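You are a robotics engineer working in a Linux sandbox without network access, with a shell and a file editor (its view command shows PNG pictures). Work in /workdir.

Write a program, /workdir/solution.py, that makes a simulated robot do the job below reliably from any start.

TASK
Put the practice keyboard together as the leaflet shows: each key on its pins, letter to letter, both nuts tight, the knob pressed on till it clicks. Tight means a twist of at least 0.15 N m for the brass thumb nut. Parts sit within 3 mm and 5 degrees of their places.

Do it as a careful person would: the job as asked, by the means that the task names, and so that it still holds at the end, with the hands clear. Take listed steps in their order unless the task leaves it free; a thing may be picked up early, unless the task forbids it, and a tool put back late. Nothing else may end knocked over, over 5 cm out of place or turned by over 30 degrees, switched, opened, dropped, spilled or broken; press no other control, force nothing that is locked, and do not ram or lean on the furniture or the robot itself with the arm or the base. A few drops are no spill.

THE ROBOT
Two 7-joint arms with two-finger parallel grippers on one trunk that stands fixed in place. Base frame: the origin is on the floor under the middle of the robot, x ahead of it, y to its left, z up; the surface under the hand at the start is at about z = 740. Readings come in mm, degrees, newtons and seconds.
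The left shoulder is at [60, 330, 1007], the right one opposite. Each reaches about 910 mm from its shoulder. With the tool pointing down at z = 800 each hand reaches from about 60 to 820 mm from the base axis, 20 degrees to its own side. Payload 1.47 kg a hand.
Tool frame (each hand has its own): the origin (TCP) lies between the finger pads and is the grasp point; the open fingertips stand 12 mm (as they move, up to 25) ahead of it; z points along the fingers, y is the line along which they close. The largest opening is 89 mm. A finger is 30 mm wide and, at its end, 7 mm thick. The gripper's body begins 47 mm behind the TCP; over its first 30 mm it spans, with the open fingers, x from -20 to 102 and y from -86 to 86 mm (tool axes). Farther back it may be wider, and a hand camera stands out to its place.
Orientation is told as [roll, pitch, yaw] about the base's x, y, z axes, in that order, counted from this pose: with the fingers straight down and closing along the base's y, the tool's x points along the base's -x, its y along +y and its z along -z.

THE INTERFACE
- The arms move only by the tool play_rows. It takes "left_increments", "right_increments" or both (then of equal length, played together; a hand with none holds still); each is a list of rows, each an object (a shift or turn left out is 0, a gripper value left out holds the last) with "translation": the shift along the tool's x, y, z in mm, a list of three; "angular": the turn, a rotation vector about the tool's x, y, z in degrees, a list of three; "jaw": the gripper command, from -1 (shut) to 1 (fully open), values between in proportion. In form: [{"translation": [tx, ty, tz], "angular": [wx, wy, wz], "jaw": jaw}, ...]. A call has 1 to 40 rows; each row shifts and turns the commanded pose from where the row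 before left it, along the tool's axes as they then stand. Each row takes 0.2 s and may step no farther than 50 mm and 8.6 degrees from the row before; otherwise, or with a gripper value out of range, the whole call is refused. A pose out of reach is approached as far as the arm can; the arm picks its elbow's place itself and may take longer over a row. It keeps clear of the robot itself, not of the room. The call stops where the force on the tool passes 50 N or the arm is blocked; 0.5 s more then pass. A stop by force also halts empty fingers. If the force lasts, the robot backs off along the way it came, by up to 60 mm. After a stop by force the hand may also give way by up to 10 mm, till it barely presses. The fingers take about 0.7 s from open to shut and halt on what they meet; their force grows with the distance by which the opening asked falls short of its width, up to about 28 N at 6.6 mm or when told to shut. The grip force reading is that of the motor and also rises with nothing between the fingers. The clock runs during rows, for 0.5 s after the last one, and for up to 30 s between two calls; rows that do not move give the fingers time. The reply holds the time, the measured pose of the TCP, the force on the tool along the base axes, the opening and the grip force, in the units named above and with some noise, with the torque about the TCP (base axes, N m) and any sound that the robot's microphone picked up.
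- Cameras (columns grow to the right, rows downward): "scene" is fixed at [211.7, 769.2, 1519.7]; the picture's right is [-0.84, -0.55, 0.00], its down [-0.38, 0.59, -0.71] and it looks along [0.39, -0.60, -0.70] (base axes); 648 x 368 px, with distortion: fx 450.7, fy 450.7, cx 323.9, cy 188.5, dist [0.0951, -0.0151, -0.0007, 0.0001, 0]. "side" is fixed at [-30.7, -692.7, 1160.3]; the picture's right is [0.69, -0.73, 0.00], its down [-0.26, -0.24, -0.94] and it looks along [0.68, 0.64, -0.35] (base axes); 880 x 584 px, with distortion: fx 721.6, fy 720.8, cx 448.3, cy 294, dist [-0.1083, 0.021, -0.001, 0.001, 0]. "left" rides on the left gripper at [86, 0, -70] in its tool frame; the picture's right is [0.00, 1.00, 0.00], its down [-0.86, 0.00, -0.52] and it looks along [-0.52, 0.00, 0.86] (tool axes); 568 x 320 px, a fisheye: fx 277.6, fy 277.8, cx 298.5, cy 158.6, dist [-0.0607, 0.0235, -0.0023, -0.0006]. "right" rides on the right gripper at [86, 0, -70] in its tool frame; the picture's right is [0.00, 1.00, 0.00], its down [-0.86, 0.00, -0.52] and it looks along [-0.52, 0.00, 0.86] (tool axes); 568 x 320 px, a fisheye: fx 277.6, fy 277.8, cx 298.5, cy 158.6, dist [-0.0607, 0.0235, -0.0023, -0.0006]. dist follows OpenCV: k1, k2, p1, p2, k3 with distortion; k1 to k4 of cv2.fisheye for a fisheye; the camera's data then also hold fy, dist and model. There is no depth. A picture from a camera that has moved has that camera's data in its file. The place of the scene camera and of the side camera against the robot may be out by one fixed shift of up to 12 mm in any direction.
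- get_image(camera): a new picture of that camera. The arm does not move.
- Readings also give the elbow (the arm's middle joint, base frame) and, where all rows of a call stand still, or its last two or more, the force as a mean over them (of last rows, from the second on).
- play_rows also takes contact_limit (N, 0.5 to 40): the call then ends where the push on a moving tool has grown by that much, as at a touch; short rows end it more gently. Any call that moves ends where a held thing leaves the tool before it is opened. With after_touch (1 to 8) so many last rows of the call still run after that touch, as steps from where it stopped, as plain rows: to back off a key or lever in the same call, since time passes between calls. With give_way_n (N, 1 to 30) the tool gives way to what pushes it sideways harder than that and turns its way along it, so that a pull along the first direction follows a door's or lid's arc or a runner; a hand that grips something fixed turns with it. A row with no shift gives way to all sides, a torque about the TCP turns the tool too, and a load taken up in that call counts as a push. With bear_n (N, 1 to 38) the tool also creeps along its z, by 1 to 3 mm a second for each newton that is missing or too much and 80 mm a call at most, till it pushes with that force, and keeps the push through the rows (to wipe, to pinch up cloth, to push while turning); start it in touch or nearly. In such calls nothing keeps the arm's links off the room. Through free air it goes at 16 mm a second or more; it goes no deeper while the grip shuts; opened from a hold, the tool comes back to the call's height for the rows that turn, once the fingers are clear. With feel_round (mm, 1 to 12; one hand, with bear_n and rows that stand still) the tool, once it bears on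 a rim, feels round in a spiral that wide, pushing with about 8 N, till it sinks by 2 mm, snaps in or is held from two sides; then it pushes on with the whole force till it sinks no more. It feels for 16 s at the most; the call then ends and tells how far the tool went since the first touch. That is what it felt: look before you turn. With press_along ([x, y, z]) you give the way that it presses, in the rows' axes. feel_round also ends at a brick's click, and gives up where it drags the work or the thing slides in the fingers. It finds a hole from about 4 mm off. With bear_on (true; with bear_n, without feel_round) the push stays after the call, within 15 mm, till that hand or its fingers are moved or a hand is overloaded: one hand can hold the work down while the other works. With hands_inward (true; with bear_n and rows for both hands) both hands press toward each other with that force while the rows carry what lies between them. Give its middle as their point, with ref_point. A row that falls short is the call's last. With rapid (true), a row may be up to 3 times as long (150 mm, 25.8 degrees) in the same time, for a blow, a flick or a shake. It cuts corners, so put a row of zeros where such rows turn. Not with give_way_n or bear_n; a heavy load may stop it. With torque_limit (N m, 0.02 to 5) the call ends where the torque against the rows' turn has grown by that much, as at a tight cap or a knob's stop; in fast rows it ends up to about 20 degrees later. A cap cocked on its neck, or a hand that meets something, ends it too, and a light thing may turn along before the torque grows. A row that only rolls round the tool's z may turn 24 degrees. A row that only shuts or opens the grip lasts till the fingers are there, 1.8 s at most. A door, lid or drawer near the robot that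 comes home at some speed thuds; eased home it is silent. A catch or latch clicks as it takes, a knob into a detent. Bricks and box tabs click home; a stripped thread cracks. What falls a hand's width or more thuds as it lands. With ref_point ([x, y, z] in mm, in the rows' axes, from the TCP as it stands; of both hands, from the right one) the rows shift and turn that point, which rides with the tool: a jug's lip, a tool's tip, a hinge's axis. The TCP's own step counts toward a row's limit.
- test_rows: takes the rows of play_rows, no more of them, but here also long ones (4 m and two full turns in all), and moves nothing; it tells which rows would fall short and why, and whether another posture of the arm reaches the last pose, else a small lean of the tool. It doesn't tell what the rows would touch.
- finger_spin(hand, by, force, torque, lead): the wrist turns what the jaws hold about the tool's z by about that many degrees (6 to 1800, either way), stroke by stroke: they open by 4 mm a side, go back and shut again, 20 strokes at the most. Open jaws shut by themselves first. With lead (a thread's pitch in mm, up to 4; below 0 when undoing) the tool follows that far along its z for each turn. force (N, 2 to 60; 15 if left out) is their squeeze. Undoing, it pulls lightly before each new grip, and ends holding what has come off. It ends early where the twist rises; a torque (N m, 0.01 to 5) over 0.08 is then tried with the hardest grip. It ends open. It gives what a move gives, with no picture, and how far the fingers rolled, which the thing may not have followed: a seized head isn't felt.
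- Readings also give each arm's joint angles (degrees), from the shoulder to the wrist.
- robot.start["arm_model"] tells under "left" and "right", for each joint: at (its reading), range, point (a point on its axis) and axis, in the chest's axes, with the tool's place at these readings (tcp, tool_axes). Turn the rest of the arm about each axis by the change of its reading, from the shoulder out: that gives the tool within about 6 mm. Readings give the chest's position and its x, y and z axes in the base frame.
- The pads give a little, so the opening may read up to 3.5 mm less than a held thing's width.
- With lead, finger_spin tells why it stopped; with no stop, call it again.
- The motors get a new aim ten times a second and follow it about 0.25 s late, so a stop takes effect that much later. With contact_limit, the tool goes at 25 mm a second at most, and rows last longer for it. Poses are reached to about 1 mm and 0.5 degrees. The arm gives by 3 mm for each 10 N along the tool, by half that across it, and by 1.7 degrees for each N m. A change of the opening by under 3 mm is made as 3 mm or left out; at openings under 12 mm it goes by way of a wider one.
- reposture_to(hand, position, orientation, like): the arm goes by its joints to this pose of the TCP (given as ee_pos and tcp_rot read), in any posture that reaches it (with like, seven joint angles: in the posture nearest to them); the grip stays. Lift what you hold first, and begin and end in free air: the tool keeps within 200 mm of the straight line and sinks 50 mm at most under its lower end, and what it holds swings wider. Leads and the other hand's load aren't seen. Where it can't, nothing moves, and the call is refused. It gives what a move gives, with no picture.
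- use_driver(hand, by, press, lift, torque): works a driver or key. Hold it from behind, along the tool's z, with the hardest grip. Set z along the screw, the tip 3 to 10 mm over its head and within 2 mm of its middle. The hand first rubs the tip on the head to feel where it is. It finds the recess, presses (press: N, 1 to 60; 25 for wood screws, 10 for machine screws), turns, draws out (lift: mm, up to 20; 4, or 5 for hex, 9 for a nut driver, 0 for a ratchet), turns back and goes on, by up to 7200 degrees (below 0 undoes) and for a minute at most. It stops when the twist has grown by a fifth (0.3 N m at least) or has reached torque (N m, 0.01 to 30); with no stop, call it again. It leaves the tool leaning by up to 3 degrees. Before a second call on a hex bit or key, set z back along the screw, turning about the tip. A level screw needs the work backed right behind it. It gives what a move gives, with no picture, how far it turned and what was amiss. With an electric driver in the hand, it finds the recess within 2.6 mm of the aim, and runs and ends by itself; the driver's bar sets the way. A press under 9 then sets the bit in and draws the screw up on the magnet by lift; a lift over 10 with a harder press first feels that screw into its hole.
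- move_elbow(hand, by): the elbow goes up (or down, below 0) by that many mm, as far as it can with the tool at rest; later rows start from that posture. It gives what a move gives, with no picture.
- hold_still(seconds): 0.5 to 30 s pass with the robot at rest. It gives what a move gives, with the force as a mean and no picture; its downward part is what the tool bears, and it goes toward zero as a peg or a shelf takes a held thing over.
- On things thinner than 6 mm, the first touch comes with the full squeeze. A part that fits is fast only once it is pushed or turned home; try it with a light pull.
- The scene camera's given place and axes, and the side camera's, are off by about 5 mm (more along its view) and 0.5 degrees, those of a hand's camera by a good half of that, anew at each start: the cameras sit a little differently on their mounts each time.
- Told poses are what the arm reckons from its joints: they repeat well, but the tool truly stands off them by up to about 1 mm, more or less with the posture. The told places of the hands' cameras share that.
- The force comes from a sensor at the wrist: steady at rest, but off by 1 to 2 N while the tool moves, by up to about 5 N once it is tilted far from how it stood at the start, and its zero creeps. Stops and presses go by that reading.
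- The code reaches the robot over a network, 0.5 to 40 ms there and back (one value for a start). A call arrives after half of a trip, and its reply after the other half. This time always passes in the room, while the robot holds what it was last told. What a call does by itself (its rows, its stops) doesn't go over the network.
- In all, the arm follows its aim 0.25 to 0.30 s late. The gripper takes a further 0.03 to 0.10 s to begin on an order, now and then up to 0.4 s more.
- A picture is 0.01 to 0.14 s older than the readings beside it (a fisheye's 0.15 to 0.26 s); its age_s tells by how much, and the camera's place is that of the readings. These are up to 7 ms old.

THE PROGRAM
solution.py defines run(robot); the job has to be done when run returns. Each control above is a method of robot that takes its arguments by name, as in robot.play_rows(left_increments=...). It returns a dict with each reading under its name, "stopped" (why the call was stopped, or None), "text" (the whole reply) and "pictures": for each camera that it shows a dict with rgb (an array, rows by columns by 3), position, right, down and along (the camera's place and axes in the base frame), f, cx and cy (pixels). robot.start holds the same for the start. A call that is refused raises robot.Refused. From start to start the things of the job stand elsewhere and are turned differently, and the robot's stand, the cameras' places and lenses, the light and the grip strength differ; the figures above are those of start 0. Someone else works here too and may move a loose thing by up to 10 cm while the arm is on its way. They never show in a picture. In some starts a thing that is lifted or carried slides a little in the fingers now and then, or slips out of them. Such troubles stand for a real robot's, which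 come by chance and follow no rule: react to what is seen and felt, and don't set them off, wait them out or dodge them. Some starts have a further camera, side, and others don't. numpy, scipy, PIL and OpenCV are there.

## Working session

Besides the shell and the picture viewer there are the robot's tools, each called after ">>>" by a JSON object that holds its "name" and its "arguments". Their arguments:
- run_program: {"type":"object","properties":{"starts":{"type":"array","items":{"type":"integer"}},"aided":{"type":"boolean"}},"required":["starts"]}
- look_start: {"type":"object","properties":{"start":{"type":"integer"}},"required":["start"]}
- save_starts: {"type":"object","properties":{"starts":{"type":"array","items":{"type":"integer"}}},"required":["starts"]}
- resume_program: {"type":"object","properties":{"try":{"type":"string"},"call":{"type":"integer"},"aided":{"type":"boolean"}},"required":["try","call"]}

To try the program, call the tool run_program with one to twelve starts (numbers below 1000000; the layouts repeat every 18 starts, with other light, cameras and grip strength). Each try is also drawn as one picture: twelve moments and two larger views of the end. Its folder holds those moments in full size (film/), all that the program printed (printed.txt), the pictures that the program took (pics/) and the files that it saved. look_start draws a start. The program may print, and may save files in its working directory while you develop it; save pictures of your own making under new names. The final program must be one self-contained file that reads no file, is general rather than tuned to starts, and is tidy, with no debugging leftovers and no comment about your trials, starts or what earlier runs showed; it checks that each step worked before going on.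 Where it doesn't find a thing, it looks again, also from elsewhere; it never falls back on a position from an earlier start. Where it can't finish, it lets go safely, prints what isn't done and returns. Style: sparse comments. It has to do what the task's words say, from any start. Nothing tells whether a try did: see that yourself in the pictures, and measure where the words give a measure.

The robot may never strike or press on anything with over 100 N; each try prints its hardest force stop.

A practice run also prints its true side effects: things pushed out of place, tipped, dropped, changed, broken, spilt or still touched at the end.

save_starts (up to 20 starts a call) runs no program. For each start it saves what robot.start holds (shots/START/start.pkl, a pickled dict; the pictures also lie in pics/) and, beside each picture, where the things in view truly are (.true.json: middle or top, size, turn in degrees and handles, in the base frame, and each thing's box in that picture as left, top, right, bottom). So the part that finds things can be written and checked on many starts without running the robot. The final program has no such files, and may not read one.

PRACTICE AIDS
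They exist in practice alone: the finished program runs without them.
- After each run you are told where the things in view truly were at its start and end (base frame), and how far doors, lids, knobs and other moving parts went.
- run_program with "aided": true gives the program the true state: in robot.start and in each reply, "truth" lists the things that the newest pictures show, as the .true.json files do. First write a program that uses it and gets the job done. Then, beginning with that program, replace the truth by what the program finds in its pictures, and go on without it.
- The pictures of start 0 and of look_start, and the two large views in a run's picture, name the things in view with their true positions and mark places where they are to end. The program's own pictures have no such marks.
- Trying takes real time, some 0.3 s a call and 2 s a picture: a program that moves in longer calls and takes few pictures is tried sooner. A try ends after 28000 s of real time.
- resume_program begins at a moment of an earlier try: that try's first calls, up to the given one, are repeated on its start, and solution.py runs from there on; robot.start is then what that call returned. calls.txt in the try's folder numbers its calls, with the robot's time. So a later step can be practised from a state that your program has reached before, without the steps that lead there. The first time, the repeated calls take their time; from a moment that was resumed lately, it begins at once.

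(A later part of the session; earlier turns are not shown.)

View /tmp/a.png

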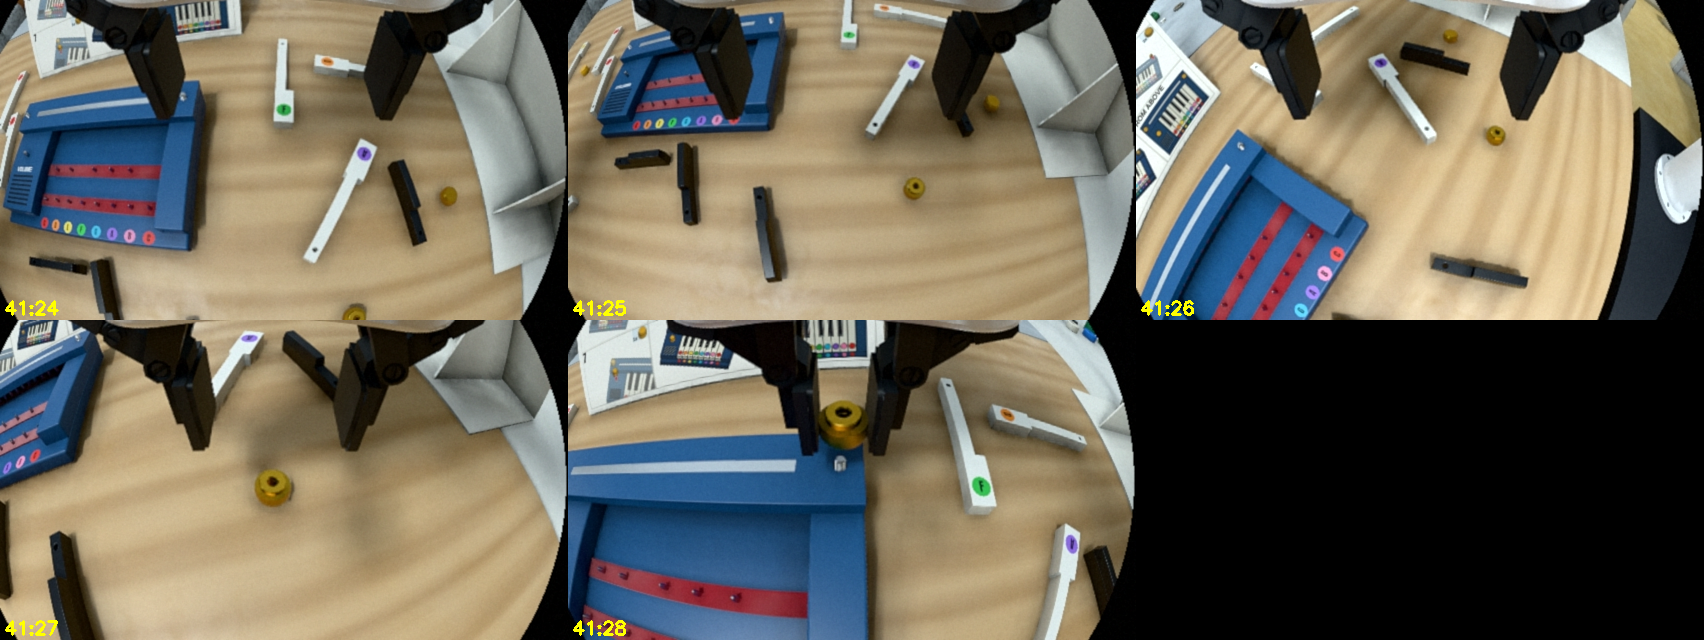

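```bash
cd /workdir/dev; ls -la; wc -l p*.py; cat mk.sh; cat p1_core.py
```

```text
total 14692
drwxr-xr-x 2 agent agent     4096 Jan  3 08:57 .
drwxr-xr-x 8 agent agent     4096 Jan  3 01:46 ..
-rw-r--r-- 1 agent agent 14736964 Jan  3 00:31 ba.pkl
-rw-r--r-- 1 agent agent     5024 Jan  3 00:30 ba.py
-rw-r--r-- 1 agent agent      178 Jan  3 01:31 bases.pkl
-rw-r--r-- 1 agent agent      448 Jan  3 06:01 brief.sh
-rw-r--r-- 1 agent agent     1290 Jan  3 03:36 dv.py
-rw-r--r-- 1 agent agent     1023 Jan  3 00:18 e1.py
-rw-r--r-- 1 agent agent     1373 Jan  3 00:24 e2.py
-rw-r--r-- 1 agent agent     1294 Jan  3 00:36 e3.py
-rw-r--r-- 1 agent agent     1126 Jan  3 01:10 e4.py
-rw-r--r-- 1 agent agent     1448 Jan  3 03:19 e5.py
-rw-r--r-- 1 agent agent      752 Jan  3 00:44 fing.py
-rw-r--r-- 1 agent agent     1260 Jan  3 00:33 geo.py
-rw-r--r-- 1 agent agent     3234 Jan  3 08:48 harness.py
-rw-r--r-- 1 agent agent      998 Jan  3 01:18 k1.py
-rw-r--r-- 1 agent agent      239 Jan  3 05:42 mk.sh
-rw-r--r-- 1 agent agent      427 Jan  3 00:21 mont.py
-rw-r--r-- 1 agent agent    13778 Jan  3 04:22 old_p5.txt
-rw-r--r-- 1 agent agent     1313 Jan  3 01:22 ov.py
-rw-r--r-- 1 agent agent    16241 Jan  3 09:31 p1_core.py
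-rw-r--r-- 1 agent agent    10897 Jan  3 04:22 p2_fit.py
-rw-r--r-- 1 agent agent    20803 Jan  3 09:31 p3_parts.py
-rw-r--r-- 1 agent agent    12325 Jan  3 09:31 p4_plan.py
-rw-r--r-- 1 agent agent    27855 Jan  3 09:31 p5_job.py
-rw-r--r-- 1 agent agent    88121 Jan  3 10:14 sol.py
-rw-r--r-- 1 agent agent      867 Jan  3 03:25 t_col.py
-rw-r--r-- 1 agent agent     1974 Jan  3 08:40 t_find.py
-rw-r--r-- 1 agent agent     1761 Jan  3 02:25 t_plan.py
-rw-r--r-- 1 agent agent     2957 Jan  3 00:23 vlib.py
-rw-r--r-- 1 agent agent     2854 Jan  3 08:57 x_nut.py
-rw-r--r-- 1 agent agent     3771 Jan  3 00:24 xlib.py
  407 p1_core.py
  217 p2_fit.py
  405 p3_parts.py
  233 p4_plan.py
  563 p5_job.py
 1825 total
# usage: sh mk.sh ['python line to append']
cd /workdir/dev; cat p[0-9]*.py harness.py > ../solution.py
[ -n "$1" ] && echo "$1" >> ../solution.py
python3 -m py_compile ../solution.py; python3 -m pyflakes ../solution.py 2>/dev/null | head
"""Puts the practice keyboard together: black keys, white keys, top panel, nuts, knob."""
import itertools
import math

import cv2
import numpy as np
from scipy.spatial import ConvexHull
from scipy.spatial.transform import Rotation

TABLE = 740.0
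UP = np.array([0.0, 0.0, 1.0])
DOWN = np.diag([-1.0, 1.0, -1.0])
ARM_SPAN, WRIST_LENGTH, WRIST_OFFSET = 648.9, 246.9, 76.0


class Trouble(Exception):
    """A step did not come out as meant."""


# ---------------------------------------------------------------- poses

def turn(vector):
    return Rotation.from_rotvec(vector, degrees=True).as_matrix()


def turn_of(matrix):
    return Rotation.from_matrix(matrix).as_rotvec(degrees=True)


def frame(position=(0, 0, 0), axes=None):
    pose = np.eye(4)
    pose[:3, 3] = position
    if axes is not None:
        pose[:3, :3] = axes
    return pose


def flat(x, y, z, yaw):
    return frame((x, y, z), turn([0, 0, yaw]))


def tool(position, yaw, lean=(0, 0)):
    return frame(position, turn([lean[0], lean[1], 0]) @ turn([0, 0, yaw]) @ DOWN)


def split(pose):
    """The yaw and lean that tool() makes this pose from."""
    axis = np.cross(-UP, pose[:3, 2])
    size = np.linalg.norm(axis)
    lean = axis * math.degrees(math.atan2(size, -pose[2, 2])) / max(size, 1e-9)
    level = turn(-lean) @ pose[:3, :3] @ DOWN
    return math.degrees(math.atan2(level[1, 0], level[0, 0])), lean[:2]


def inverse(pose):
    return np.linalg.inv(pose)


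def apply(pose, points):
    return np.asarray(points, float) @ pose[:3, :3].T + pose[:3, 3]


def nudged(pose, change):
    return pose @ frame(change[:3], turn(change[3:6]))


def difference(pose, other):
    """The change that nudges one pose into the other."""
    change = inverse(pose) @ other
    return np.r_[change[:3, 3], turn_of(change[:3, :3])]


def within(change, mm, degrees):
    return np.linalg.norm(change[:3]) <= mm and np.linalg.norm(change[3:6]) <= degrees


def shifted(pose, by):
    return frame(by) @ pose


def raised(pose, by):
    return shifted(pose, (0, 0, by))


def backed(pose, by):
    return pose @ frame((0, 0, -by))


def yaw_of(pose):
    return math.degrees(math.atan2(pose[1, 0], pose[0, 0]))


def wrap(angle):
    return (angle + 180.0) % 360.0 - 180.0


def tip_length(opening):
    return math.sqrt(55.0 ** 2 - ((opening - 17.0) / 2) ** 2) - 29.8


# ---------------------------------------------------------------- cameras

MOUNT = frame((86.0, 0.0, -70.0), turn([0, -31.15, 0]) @ turn([0, 0, 90]))


class View:
    """One picture, with its lens and the pose it was taken from."""

    def __init__(self, picture, hand=None, opening=None, mount=None, tool_pose=None):
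        self.rgb = np.asarray(picture["rgb"], np.float32)
        self.focal = np.array([picture["f"], picture.get("fy", picture["f"])], float)
        self.centre = np.array([picture["cx"], picture["cy"]], float)
        self.dist = np.r_[picture.get("dist", ()), np.zeros(5)]
        self.fisheye = picture.get("model") == "fisheye"
        axes = np.stack([picture["right"], picture["down"], picture["along"]], 1)
        self.told = frame(picture["position"], Rotation.from_matrix(axes).as_matrix())
        self.hand, self.opening, self.masks = hand, opening, {}
        self.tool = self.told @ inverse(MOUNT) if tool_pose is None else tool_pose
        self.pose = self.told if mount is None else nudged(self.told, mount)

    def pixels(self, points, pose=None):
        x, y, z = np.moveaxis(apply(inverse(self.pose if pose is None else pose), points), -1, 0)
        k = self.dist
        if self.fisheye:
            r = np.hypot(x, y) + 1e-9
            t = np.minimum(np.arctan2(r, z), 1.6)
            q = t * t
            scale = t * (1 + q * (k[0] + q * (k[1] + q * (k[2] + q * k[3])))) / r
            u, v = x * scale, y * scale
        else:
            z = np.maximum(z, 1e-3)
            x, y = np.clip(x / z, -1.3, 1.3), np.clip(y / z, -1.3, 1.3)
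            q = x * x + y * y
            scale = 1 + q * (k[0] + q * (k[1] + q * k[4]))
            u = x * scale + 2 * k[2] * x * y + k[3] * (q + 2 * x * x)
            v = y * scale + 2 * k[3] * x * y + k[2] * (q + 2 * y * y)
        return np.stack([u, v], -1) * self.focal + self.centre

    def sample(self, pixels, image=None, how=cv2.INTER_LINEAR):
        grid = np.asarray(pixels, np.float32)
        rows = grid.reshape(1, -1, 2) if grid.ndim == 2 else grid
        found = cv2.remap(self.rgb if image is None else image, rows, None, how)
        return found[0] if grid.ndim == 2 else found

    def clear(self, grow=2):
        """Mask of the pixels that show neither the fingers nor the lens's rim."""
        key = (grow, self.pose.tobytes())
        if key not in self.masks:
            v, u = np.ogrid[:self.rgb.shape[0], :self.rgb.shape[1]]
            mask = (np.hypot(u - self.centre[0], v - self.centre[1]) < 0.98 * self.focal[0]).astype(np.uint8)
            mask[[0, -1]] = mask[:, [0, -1]] = 0
            for side, block in itertools.product((-1, 1), finger_blocks(self.opening)):
                corners = self.pixels(apply(self.tool, block * (1, side, 1)))
                cv2.fillConvexPoly(mask, cv2.convexHull(np.round(corners).astype(np.int32)), 0)
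            self.masks[key] = cv2.erode(mask, np.ones((2 * grow + 1,) * 2, np.uint8))
        return self.masks[key]

    def from_above(self, area, z, step, image=None):
        """The plane at height z as a picture whose rows run along x and columns along y."""
        x, y = np.mgrid[area[0]:area[1]:step, area[2]:area[3]:step]
        pixels = self.pixels(np.stack([x, y, np.full(x.shape, float(z))], -1))
        seen = self.sample(pixels, self.clear(4 if self.hand else 1), cv2.INTER_NEAREST) > 0
        return self.sample(pixels, image), seen


def box(xs, ys, zs):
    return np.array(list(itertools.product(xs, ys, zs)), float)


def finger_blocks(opening):
    half, tip = opening / 2, tip_length(opening)
    return [box((-15, 15), (half, half + 7), (tip - 42, tip)),
            box((-10, 10), (half, half + 13), (tip - 42, tip - 18)),
            np.vstack([box((-15, 15), (half - 1, half + 18), (tip - 40,)),
                       box((-15, 15), (half - 10, half + 55), (tip - 75,))])]


# ---------------------------------------------------------------- arms

class Arm:
    def __init__(self, robot, name):
        self.robot, self.name = robot, name
        self.side = 1 if name == "left" else -1
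        self.reply = robot.start
        point = robot.start["arm_model"][name]["point"][1]
        self.shoulder = np.array(robot.start["chest position"]) + point
        self.mount = np.zeros(6)
        self.parked, self.clicked, self.balked = False, False, []
        self.resync()

    def call(self, control, **arguments):
        self.reply = getattr(self.robot, control)(**arguments)
        sounds = self.reply["text"].partition("heard:")[2].partition("\n")[0]
        self.clicked |= "snap" in sounds or "click" in sounds
        return self.reply["stopped"]

    def read(self, what):
        return np.array(self.reply[f"{self.name}_{what}"], float)

    @property
    def pose(self):
        axes = Rotation.from_euler("xyz", self.read("tcp_rot"), degrees=True).as_matrix()
        return frame(self.read("ee_pos"), axes @ DOWN)

    @property
    def opening(self):
        return float(self.read("gripper_width"))

    @property
    def load(self):
        return np.r_[self.read("ft_force"), self.read("moment")]

    def resync(self):
        self.aim, self.trust = self.pose, 1
        self.wind = self.winding(self.aim, self.read("joint angles")[6] + 180)

    def bearing(self, position):
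        return math.degrees(math.atan2(position[1] - self.shoulder[1], position[0] - self.shoulder[0]))

    def winding(self, pose, near=180):
        """The tool's yaw against the arm's bearing; the last joint allows 5 to 355."""
        bearing = np.arctan2(pose[..., 1, 3] - self.shoulder[1], pose[..., 0, 3] - self.shoulder[0])
        yaw = np.arctan2(-pose[..., 0, 1] - pose[..., 1, 0], pose[..., 1, 1] - pose[..., 0, 0])
        return near + wrap(self.side * np.degrees(yaw - bearing) - near)

    def slack(self, pose):
        """How many mm the arm could still stretch at this pose."""
        z = pose[..., :3, 2]
        wrist = pose[..., :3, 3] - WRIST_LENGTH * z - self.shoulder
        along = (wrist * z).sum(-1)
        across = np.linalg.norm(wrist - along[..., None] * z, axis=-1)
        return ARM_SPAN - np.hypot(along, across - WRIST_OFFSET)

    def within_reach(self, pose, slack=6):
        """The pose, leant outward as far as the arm needs it."""
        outward = math.radians(self.bearing(pose[:3, 3]))
        more = turn([math.sin(outward), -math.cos(outward), 0])
        pose = pose.copy()
        for _ in range(60):
            if self.slack(pose) >= slack:
                break
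            pose[:3, :3] = more @ pose[:3, :3]
        return pose

    def rows(self, poses, step=48.0, angle=8.3):
        rows, last = [], self.aim
        for pose in poses:
            shift = pose[:3, 3] - last[:3, 3]
            spin = turn_of(last[:3, :3].T @ pose[:3, :3])
            count = max(1, math.ceil(np.linalg.norm(shift) / step), math.ceil(np.linalg.norm(spin) / angle))
            for i in range(count):
                axes = last[:3, :3] @ turn(spin * i / count)
                rows.append({"translation": (axes.T @ shift / count).tolist(), "angular": (spin / count).tolist()})
            last = pose
        return rows

    def play(self, rows, **options):
        return self.call("play_rows", **{self.name + "_increments": rows}, **options)

    def follow(self, poses, step=48.0, opening=None):
        """Moves through free air."""
        rows = self.rows(poses, step)
        if opening is not None:
            rows[0]["jaw"] = jaw_for(opening)
        for first in range(0, len(rows), 40):
            stopped = self.play(rows[first:first + 40])
            if self.hindered():
                self.balk([self.aim] + poses)
            if stopped:
                self.resync()
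                raise Trouble(f"the {self.name} arm was stopped: {stopped}")
        self.aim = poses[-1].copy()
        self.wind = self.winding(self.aim, self.read("joint angles")[6] + 180)
        if self.astray():
            self.rest()
            if self.astray():
                self.resync()
                raise Trouble(f"the {self.name} arm fell short")

    def hindered(self):
        return "out of reach" in self.reply["text"] or "leant on" in self.reply["text"]

    def balk(self, poses):
        """Backs away along a path whose end the arm could not get to, and remembers the place."""
        self.resync()
        self.balked.append((poses[-1][:2, 3], 50))
        here = np.argmin([np.linalg.norm(difference(self.aim, pose)) for pose in poses])
        self.play(self.rows(poses[max(here - 1, 0)::-1][:6])[:40])
        self.resync()
        raise Trouble(f"a place was out of the {self.name} arm's reach")

    def error(self):
        return difference(self.aim, self.pose)

    def astray(self):
        return not within(self.error(), 6, 2)

    def sweep(self, start, goal, wind):
        """Poses from start to goal that turn the wrist the way it can go; also the final winding."""
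        end = self.winding(goal, wind)
        if not -6 <= end <= 366:
            end %= 360
        lean, lean_end = split(start)[1], split(goal)[1]
        shift = goal[:3, 3] - start[:3, 3]
        yaw_change = self.side * (end - wind) + self.bearing(goal[:3, 3]) - self.bearing(start[:3, 3])
        count = math.ceil(max(np.linalg.norm(shift) / 45, (abs(yaw_change) + np.linalg.norm(lean_end - lean)) / 7.3))
        poses = []
        for part in np.r_[0.35, 1:count, count - 0.35] / count if count > 1 else []:
            position = start[:3, 3] + shift * part
            yaw = self.bearing(position) + self.side * (wind + (end - wind) * part)
            poses.append(self.within_reach(tool(position, yaw, lean + (lean_end - lean) * part), 4))
        return poses + [goal], end

    def path(self, goals):
        poses, last, wind = [], self.aim, self.wind
        for goal in goals:
            more, wind = self.sweep(last, goal, wind)
            poses += more
            last = goal
        return poses

    def move(self, *goals, **options):
        self.follow(self.path(goals), **options)

    def settle(self, goal):
        """Moves to a pose nearby and corrects till the readings agree with it."""
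        self.move(goal)
        for _ in range(3):
            error = difference(self.pose, goal)
            if within(error * (1, 1, 0.4, 0.5, 0.5, 1), 0.35, 0.17):
                break
            self.follow([nudged(self.aim, 0.85 * error)])

    def touch(self, goal, limit, step):
        """Goes straight to the goal unless it meets something; tells how many mm were left."""
        start, way = self.aim, goal[:3, 3] - self.aim[:3, 3]
        rows = self.rows([goal], max(step, np.linalg.norm(way) / 39))
        if not self.play(rows, contact_limit=limit):
            if self.hindered():
                self.balk([start, goal])
            self.aim = goal.copy()
            return 0.0
        part = np.clip((self.pose[:3, 3] - start[:3, 3]) @ way / (way @ way), 0, 1)
        self.aim = frame(start[:3, 3] + part * way, start[:3, :3] @ turn(part * turn_of(start[:3, :3].T @ goal[:3, :3])))
        return max(0.01, (1 - part) * float(np.linalg.norm(way)))

    def bear(self, rows, force):
        """Plays rows while pushing along the tool."""
        stopped = self.play(rows, bear_n=force)
        self.resync()
        if stopped:
            raise Trouble(f"the {self.name} arm was stopped: {stopped}")

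    def unwind(self):
        """Turns the wrist away from its end stop, if it stands near it."""
        angle = self.read("joint angles")[6]
        if abs(angle) > 160:
            self.follow([frame(self.aim[:3, 3], turn([0, 0, -math.copysign(25, angle) * self.side]) @ self.aim[:3, :3])])

    def lift_elbow(self):
        """Brings an elbow that has swung out to a side back up, clear of what stands round the table."""
        line = self.aim[:3, 3] - WRIST_LENGTH * self.aim[:3, 2] - self.shoulder
        line /= np.linalg.norm(line)
        out = self.read("elbow") - self.shoulder
        out -= (out @ line) * line
        top = np.linalg.norm(out) * np.linalg.norm(line[:2])
        if out[2] < 0.87 * top and top - out[2] > 10:
            before = (self.pose, self.read("elbow"), self.read("joint angles"))  #dev
            try:
                self.call("move_elbow", hand=self.name, by=float(top - out[2]))
            except self.robot.Refused as e:
                log('NOTE elbow refused', e)  #dev
                return
            log('elbow', round(top - out[2]), before[1], self.read("elbow"), before[2][6], self.read("joint angles")[6], difference(before[0], self.pose), self.reply['stopped'])  #dev
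            self.resync()

    def grip(self, opening):
        for _ in range(3):
            if not self.play([{"jaw": jaw_for(opening)}]):
                break
            self.resync()
        return self.opening

    def rest(self):
        """Waits till the arm stands; the commanded pose is the running mean of what the readings then say of it."""
        self.call("hold_still", seconds=0.5)
        if not self.astray():
            self.trust = min(self.trust + 1, 8)
            self.aim = nudged(self.aim, self.error() / self.trust)

    def look(self):
        self.rest()
        picture = self.robot.get_image(camera=self.name)["pictures"][self.name]
        return View(picture, self.name, self.opening, self.mount, self.pose)

    def eye_on(self, target, distance, yaw, pitch=0.0):
        """The tool pose from which the hand's camera looks at a point."""
        for more in range(0, 90, 5):
            pose = frame(target, turn([0, 0, yaw + self.side * more]) @ turn([0, pitch, 0]) @ DOWN @ MOUNT[:3, :3])
            pose = pose @ frame((0, 0, -distance)) @ inverse(MOUNT)
            if 15 < self.winding(pose) < 270:
                break
        return self.within_reach(pose)


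def jaw_for(opening):
    return float(np.clip(opening / 44.5 - 1, -1, 1))
```

```bash
cd /workdir/dev; cat p2_fit.py
```

```text
# ---------------------------------------------------------------- fitting outlines to pictures

class Outline:
    """Points on a thing's edges, each with the way out of the thing and the colour step across the edge."""

    def __init__(self):
        self.points, self.tangents, self.outward, self.step = (np.zeros((0, 3)) for _ in range(4))
        self.tags = np.zeros(0, str)

    def add(self, points, tangents, outward, step, tag):
        count = len(points)
        for name, value in (("points", points), ("tangents", tangents), ("outward", outward), ("step", step)):
            setattr(self, name, np.vstack([getattr(self, name), np.broadcast_to(value, (count, 3))]))
        self.tags = np.r_[self.tags, np.broadcast_to(tag, count)]
        return self

    def line(self, a, b, step, tag="", spacing=4.0, outward=None):
        """Seen from above, the thing lies to the left of the way from a to b."""
        a, b = np.array(a, float), np.array(b, float)
        length = np.linalg.norm(b - a)
        along = (b - a) / length
        count = max(1, round(length / spacing))
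        inset = min(1.0, length / 4)
        places = inset + (np.arange(count) + 0.5) / count * (length - 2 * inset)
        outward = np.cross(along, UP) if outward is None else outward
        return self.add(a + places[:, None] * along, along, outward, step, tag)

    def ring(self, centre, radius, step, tag="", count=16):
        angles = np.arange(count) * 2 * np.pi / count
        outward = np.stack([np.cos(angles), np.sin(angles), 0 * angles], 1)
        return self.add(np.array(centre) + radius * outward, np.cross(UP, outward), outward, step, tag)

    def loop(self, corners, z, step, tag="", spacing=4.0):
        for a, b in zip(corners, corners[1:] + corners[:1]):
            if math.dist(a, b) > 1:
                self.line((*a, z), (*b, z), step, tag, spacing)
        return self

    def join(self, other, shift=0.0):
        return self.add(other.points + shift, other.tangents, other.outward, other.step, other.tags)

    def only(self, keep):
        part = Outline()
        for name in vars(self):
            setattr(part, name, getattr(self, name)[keep])
        return part


def find_edges(view, camera, pose, outline, reach, clear):
    """Looks across each projected point, up to reach pixels, for the expected colour step."""
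    pixels = view.pixels(apply(pose, outline.points), camera)
    along = view.pixels(apply(pose, outline.points + 0.2 * outline.tangents), camera) - pixels
    out = view.pixels(apply(pose, outline.points + 0.2 * outline.outward), camera) - pixels
    along /= np.linalg.norm(along, axis=1, keepdims=True) + 1e-9
    normal = along[:, ::-1] * (1, -1)
    normal *= np.where((normal * out).sum(1) < 0, -1, 1)[:, None]
    offsets = np.arange(-reach - 1.25, reach + 1.26, 0.25)
    grid = pixels[:, None] + offsets[None, :, None] * normal[:, None]
    colour = sum(view.sample(grid + side * along[:, None], how=cv2.INTER_CUBIC) for side in (-0.7, 0, 0.7)) / 3
    level = (colour * outline.step[:, None]).sum(2)
    drop = level[:, :-8] - level[:, 8:]
    offsets = offsets[4:-4]
    peaks = (drop[:, 1:-1] >= drop[:, :-2]) & (drop[:, 1:-1] > drop[:, 2:])
    merit = np.where(peaks, drop[:, 1:-1] * (1 - 0.35 * (offsets[1:-1] / reach) ** 2), 0)
    best = merit.argmax(1) + 1
    row = np.arange(len(best))
    before, top, after = drop[row, best - 1], drop[row, best], drop[row, best + 1]
    offset = offsets[best] + 0.125 * np.clip((before - after) / np.minimum(before - 2 * top + after, -1e-6), -1, 1)
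    found = pixels + offset[:, None] * normal
    seen = view.sample(pixels, clear, cv2.INTER_NEAREST) > 0
    strong = seen & (merit.max(1) > 7) & (view.sample(found, clear, cv2.INTER_NEAREST) > 0)
    return found, normal, strong, seen


class Fit:
    """Adjusts numbers so that outlines fall on edges; layout(numbers) gives (camera, pose) for each shot."""

    def __init__(self, shots, layout, spread, reaches, start=None):
        spread = np.array(spread, float)
        masks = [view.clear() for view, _ in shots]
        x = np.zeros(len(spread)) if start is None else np.array(start, float)

        def misses(numbers):
            return np.concatenate([((view.pixels(apply(pose, outline.points), camera) - found) * normal).sum(1)
                                   for (view, outline), (camera, pose), (found, normal, _, _)
                                   in zip(shots, layout(numbers), edges)])

        for reach in reaches:
            edges = [find_edges(view, camera, pose, outline, reach, mask)
                     for (view, outline), (camera, pose), mask in zip(shots, layout(x), masks)]
            strong = np.concatenate([edge[2] for edge in edges])
            miss = misses(x)
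            slope = np.stack([(misses(x + 0.01 * unit) - miss) / 0.01 for unit in np.eye(len(x))], 1)
            change = np.zeros(len(x))
            for scale in np.geomspace(reach, max(0.3, reach / 7), 6):
                weight = strong / (1 + ((miss + slope @ change) / scale) ** 2) ** 2 / max(0.35, reach / 5) ** 2
                stiffness = slope.T @ (weight[:, None] * slope) + np.diag(spread ** -2.0)
                change = -np.linalg.solve(stiffness, slope.T @ (weight * miss) + x / spread ** 2)
            x = x + change
        self.x = x
        self.miss = misses(x)
        self.seen = np.concatenate([edge[3] for edge in edges])
        self.strong, self.good = strong, strong & (np.abs(self.miss) < 0.8)
        self.tags = np.concatenate([outline.tags for _, outline in shots])
        self.doubt = np.sqrt(np.diag(np.linalg.inv(stiffness)))

    def share(self, *tags):
        chosen = self.seen & (np.isin(self.tags, tags) if tags else True)
        return self.good[chosen].sum() / max(chosen.sum(), 1)

    def count(self, *tags):
        return int((self.good & (np.isin(self.tags, tags) if tags else True)).sum())


def fit_pose(views, outline, pose, spread, reaches):
    """The pose of a thing; spread tells how far each of its six numbers may be out."""
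    fit = Fit([(view, outline) for view in views], lambda x: [(view.pose, nudged(pose, x)) for view in views],
              spread, reaches)
    fit.pose = nudged(pose, fit.x)
    return fit


# ---------------------------------------------------------------- the keyboard's base
# Its frame: x from the low keys to the high ones, y toward the back, z up from the table.

PITCH, LOW_C_X = 23.5, -60.0
DOT_Y, WHITE_PIN_Y, BLACK_PIN_Y, REAR_PIN_Y = -83.0, -52.0, -10.0, 64.0
FLOOR_Z, FELT_Z, SEAT_Z, DECK_Z = 20.0, 21.4, 22.0, 39.5
BASE_X, BASE_Y, WELL_X, WELL_Y = (-149.7, 147.3), (-93.0, 89.0), (-72.5, 117.0), (-76.0, 77.0)
NOTES = ("low C", "D", "E", "F", "G", "A", "B", "high C")
DOT_COLOURS = ((205, 40, 35), (235, 135, 40), (225, 205, 50), (50, 165, 70), (50, 175, 220), (150, 105, 215),
               (235, 150, 200), (205, 40, 35))
BRIGHT = np.array([0.3, 0.59, 0.11])
REDDER = np.array([0.7, 0.0, -0.7])


def base_outline(felts):
    outline = Outline()
    for i in range(8):
        outline.ring((LOW_C_X + i * PITCH, DOT_Y, FLOOR_Z), 7.1, (0.65, 0.5, -0.2), "dot")
    for i in range(7):
        y = -66.45 + 6.48 * i
        outline.line((-137, y - 1.5, DECK_Z), (-88, y - 1.5, DECK_Z), -BRIGHT, "slot", 10)
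        outline.line((-88, y + 1.5, DECK_Z), (-137, y + 1.5, DECK_Z), -BRIGHT, "slot", 10)
    if felts:
        for y in (WHITE_PIN_Y, BLACK_PIN_Y, REAR_PIN_Y):
            outline.line((-50, y - 8.15, FELT_Z), (100, y - 8.15, FELT_Z), REDDER, "felt", 8)
        for y in (WHITE_PIN_Y, BLACK_PIN_Y):
            outline.line((100, y + 8.15, FELT_Z), (-50, y + 8.15, FELT_Z), REDDER, "felt", 8)
    return outline


def spot_base(view):
    """A rough pose of the base from its row of coloured dots, or None."""
    area, step = (330, 800, -400, 500), 1.5
    picture, seen = view.from_above(area, TABLE + FLOOR_Z, step)
    red, green, blue = np.moveaxis(np.log(picture + 20), -1, 0)
    rim = np.zeros((17, 17), np.float32)
    cv2.circle(rim, (8, 8), 7, 1)
    around = lambda image: cv2.filter2D(image, -1, rim / rim.sum())
    within = lambda image: cv2.GaussianBlur(image, (0, 0), 2)
    warm = np.log(picture[..., 0] + picture[..., 1] + 30)
    dot = np.clip(within(warm) - around(warm), -0.3, 0.6) * np.clip(around(blue - red) * 3, 0, 1) * seen
    tint = np.clip(within(blue - green), -0.5, 0.5) * np.clip(dot, 0, None)
    best = (2.2, None)
    for yaw in np.arange(-135, -44.9, 1.5):
        along = turn([0, 0, yaw])[:2, 0] * PITCH / step
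        total = 0
        for i, sign in enumerate((0, -1, -1, -1, 0, 1, 1, 0)):
            rows, columns = (i - 3.5) * along
            move = np.float32([[1, 0, -columns], [0, 1, -rows]])
            total = total + cv2.warpAffine((dot + sign * tint).astype(np.float32), move, dot.shape[::-1])
        row, column = np.unravel_index(total.argmax(), total.shape)
        if total[row, column] > best[0]:
            middle = flat(area[0] + row * step, area[2] + column * step, TABLE, yaw)
            best = (total[row, column], middle @ frame((-LOW_C_X - 3.5 * PITCH, -DOT_Y, 0)))
    return best[1]


def locate_base(view, felts=True):
    """The base as one picture shows it, whether or not that camera is calibrated."""
    pose = spot_base(view)
    if pose is None:
        return None
    outline = base_outline(felts)
    pose = fit_pose([view], outline.only(outline.tags != "slot"), pose, (6, 6, 6, 0.3, 0.3, 2), (5, 4, 3, 2)).pose
    fit = fit_pose([view], outline, pose, (3, 3, 3, 0.3, 0.3, 1), (2, 1.5, 1.5))
    return fit if fit.count("dot") > 60 and fit.share() > 0.55 else None


def calibrate(views, fits):
    """A hand camera's offset on its mount and the base's pose, from views of the base at several yaws."""
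    first = fits[0].pose
    base = flat(first[0, 3], first[1, 3], TABLE, yaw_of(first))
    place = lambda x: base @ flat(x[6], x[7], x[8], x[9])
    marks = box((-60, 105), (-83, 64), (20,))
    spread = np.array([4, 4, 5, 0.4, 0.4, 0.4, 20, 20, 0.3, 5])

    def apart(x):
        gaps = [apply(inverse(nudged(view.told, x)) @ place(x), marks) - apply(inverse(view.pose) @ fit.pose, marks)
                for view, fit in zip(views, fits)]
        return np.r_[np.ravel(gaps) / 0.5, x / spread]

    x = np.zeros(10)
    for _ in range(3):
        miss = apart(x)
        slope = np.stack([(apart(x + 0.01 * unit) - miss) / 0.01 for unit in np.eye(10)], 1)
        x = x - np.linalg.lstsq(slope, miss, rcond=None)[0]
    wobble = np.tile([0.1, 0.1, 0.15], len(views))
    layout = lambda x: [(shifted(nudged(view.told, x), x[10 + 3 * i:13 + 3 * i]), place(x))
                        for i, view in enumerate(views)]
    fit = Fit([(view, base_outline(True)) for view in views], layout, np.r_[spread, wobble], (2, 1.5, 1.5),
              np.r_[x, 0 * wobble])
    fit.mount, fit.pose = fit.x[:6], place(fit.x)
    return fit
```

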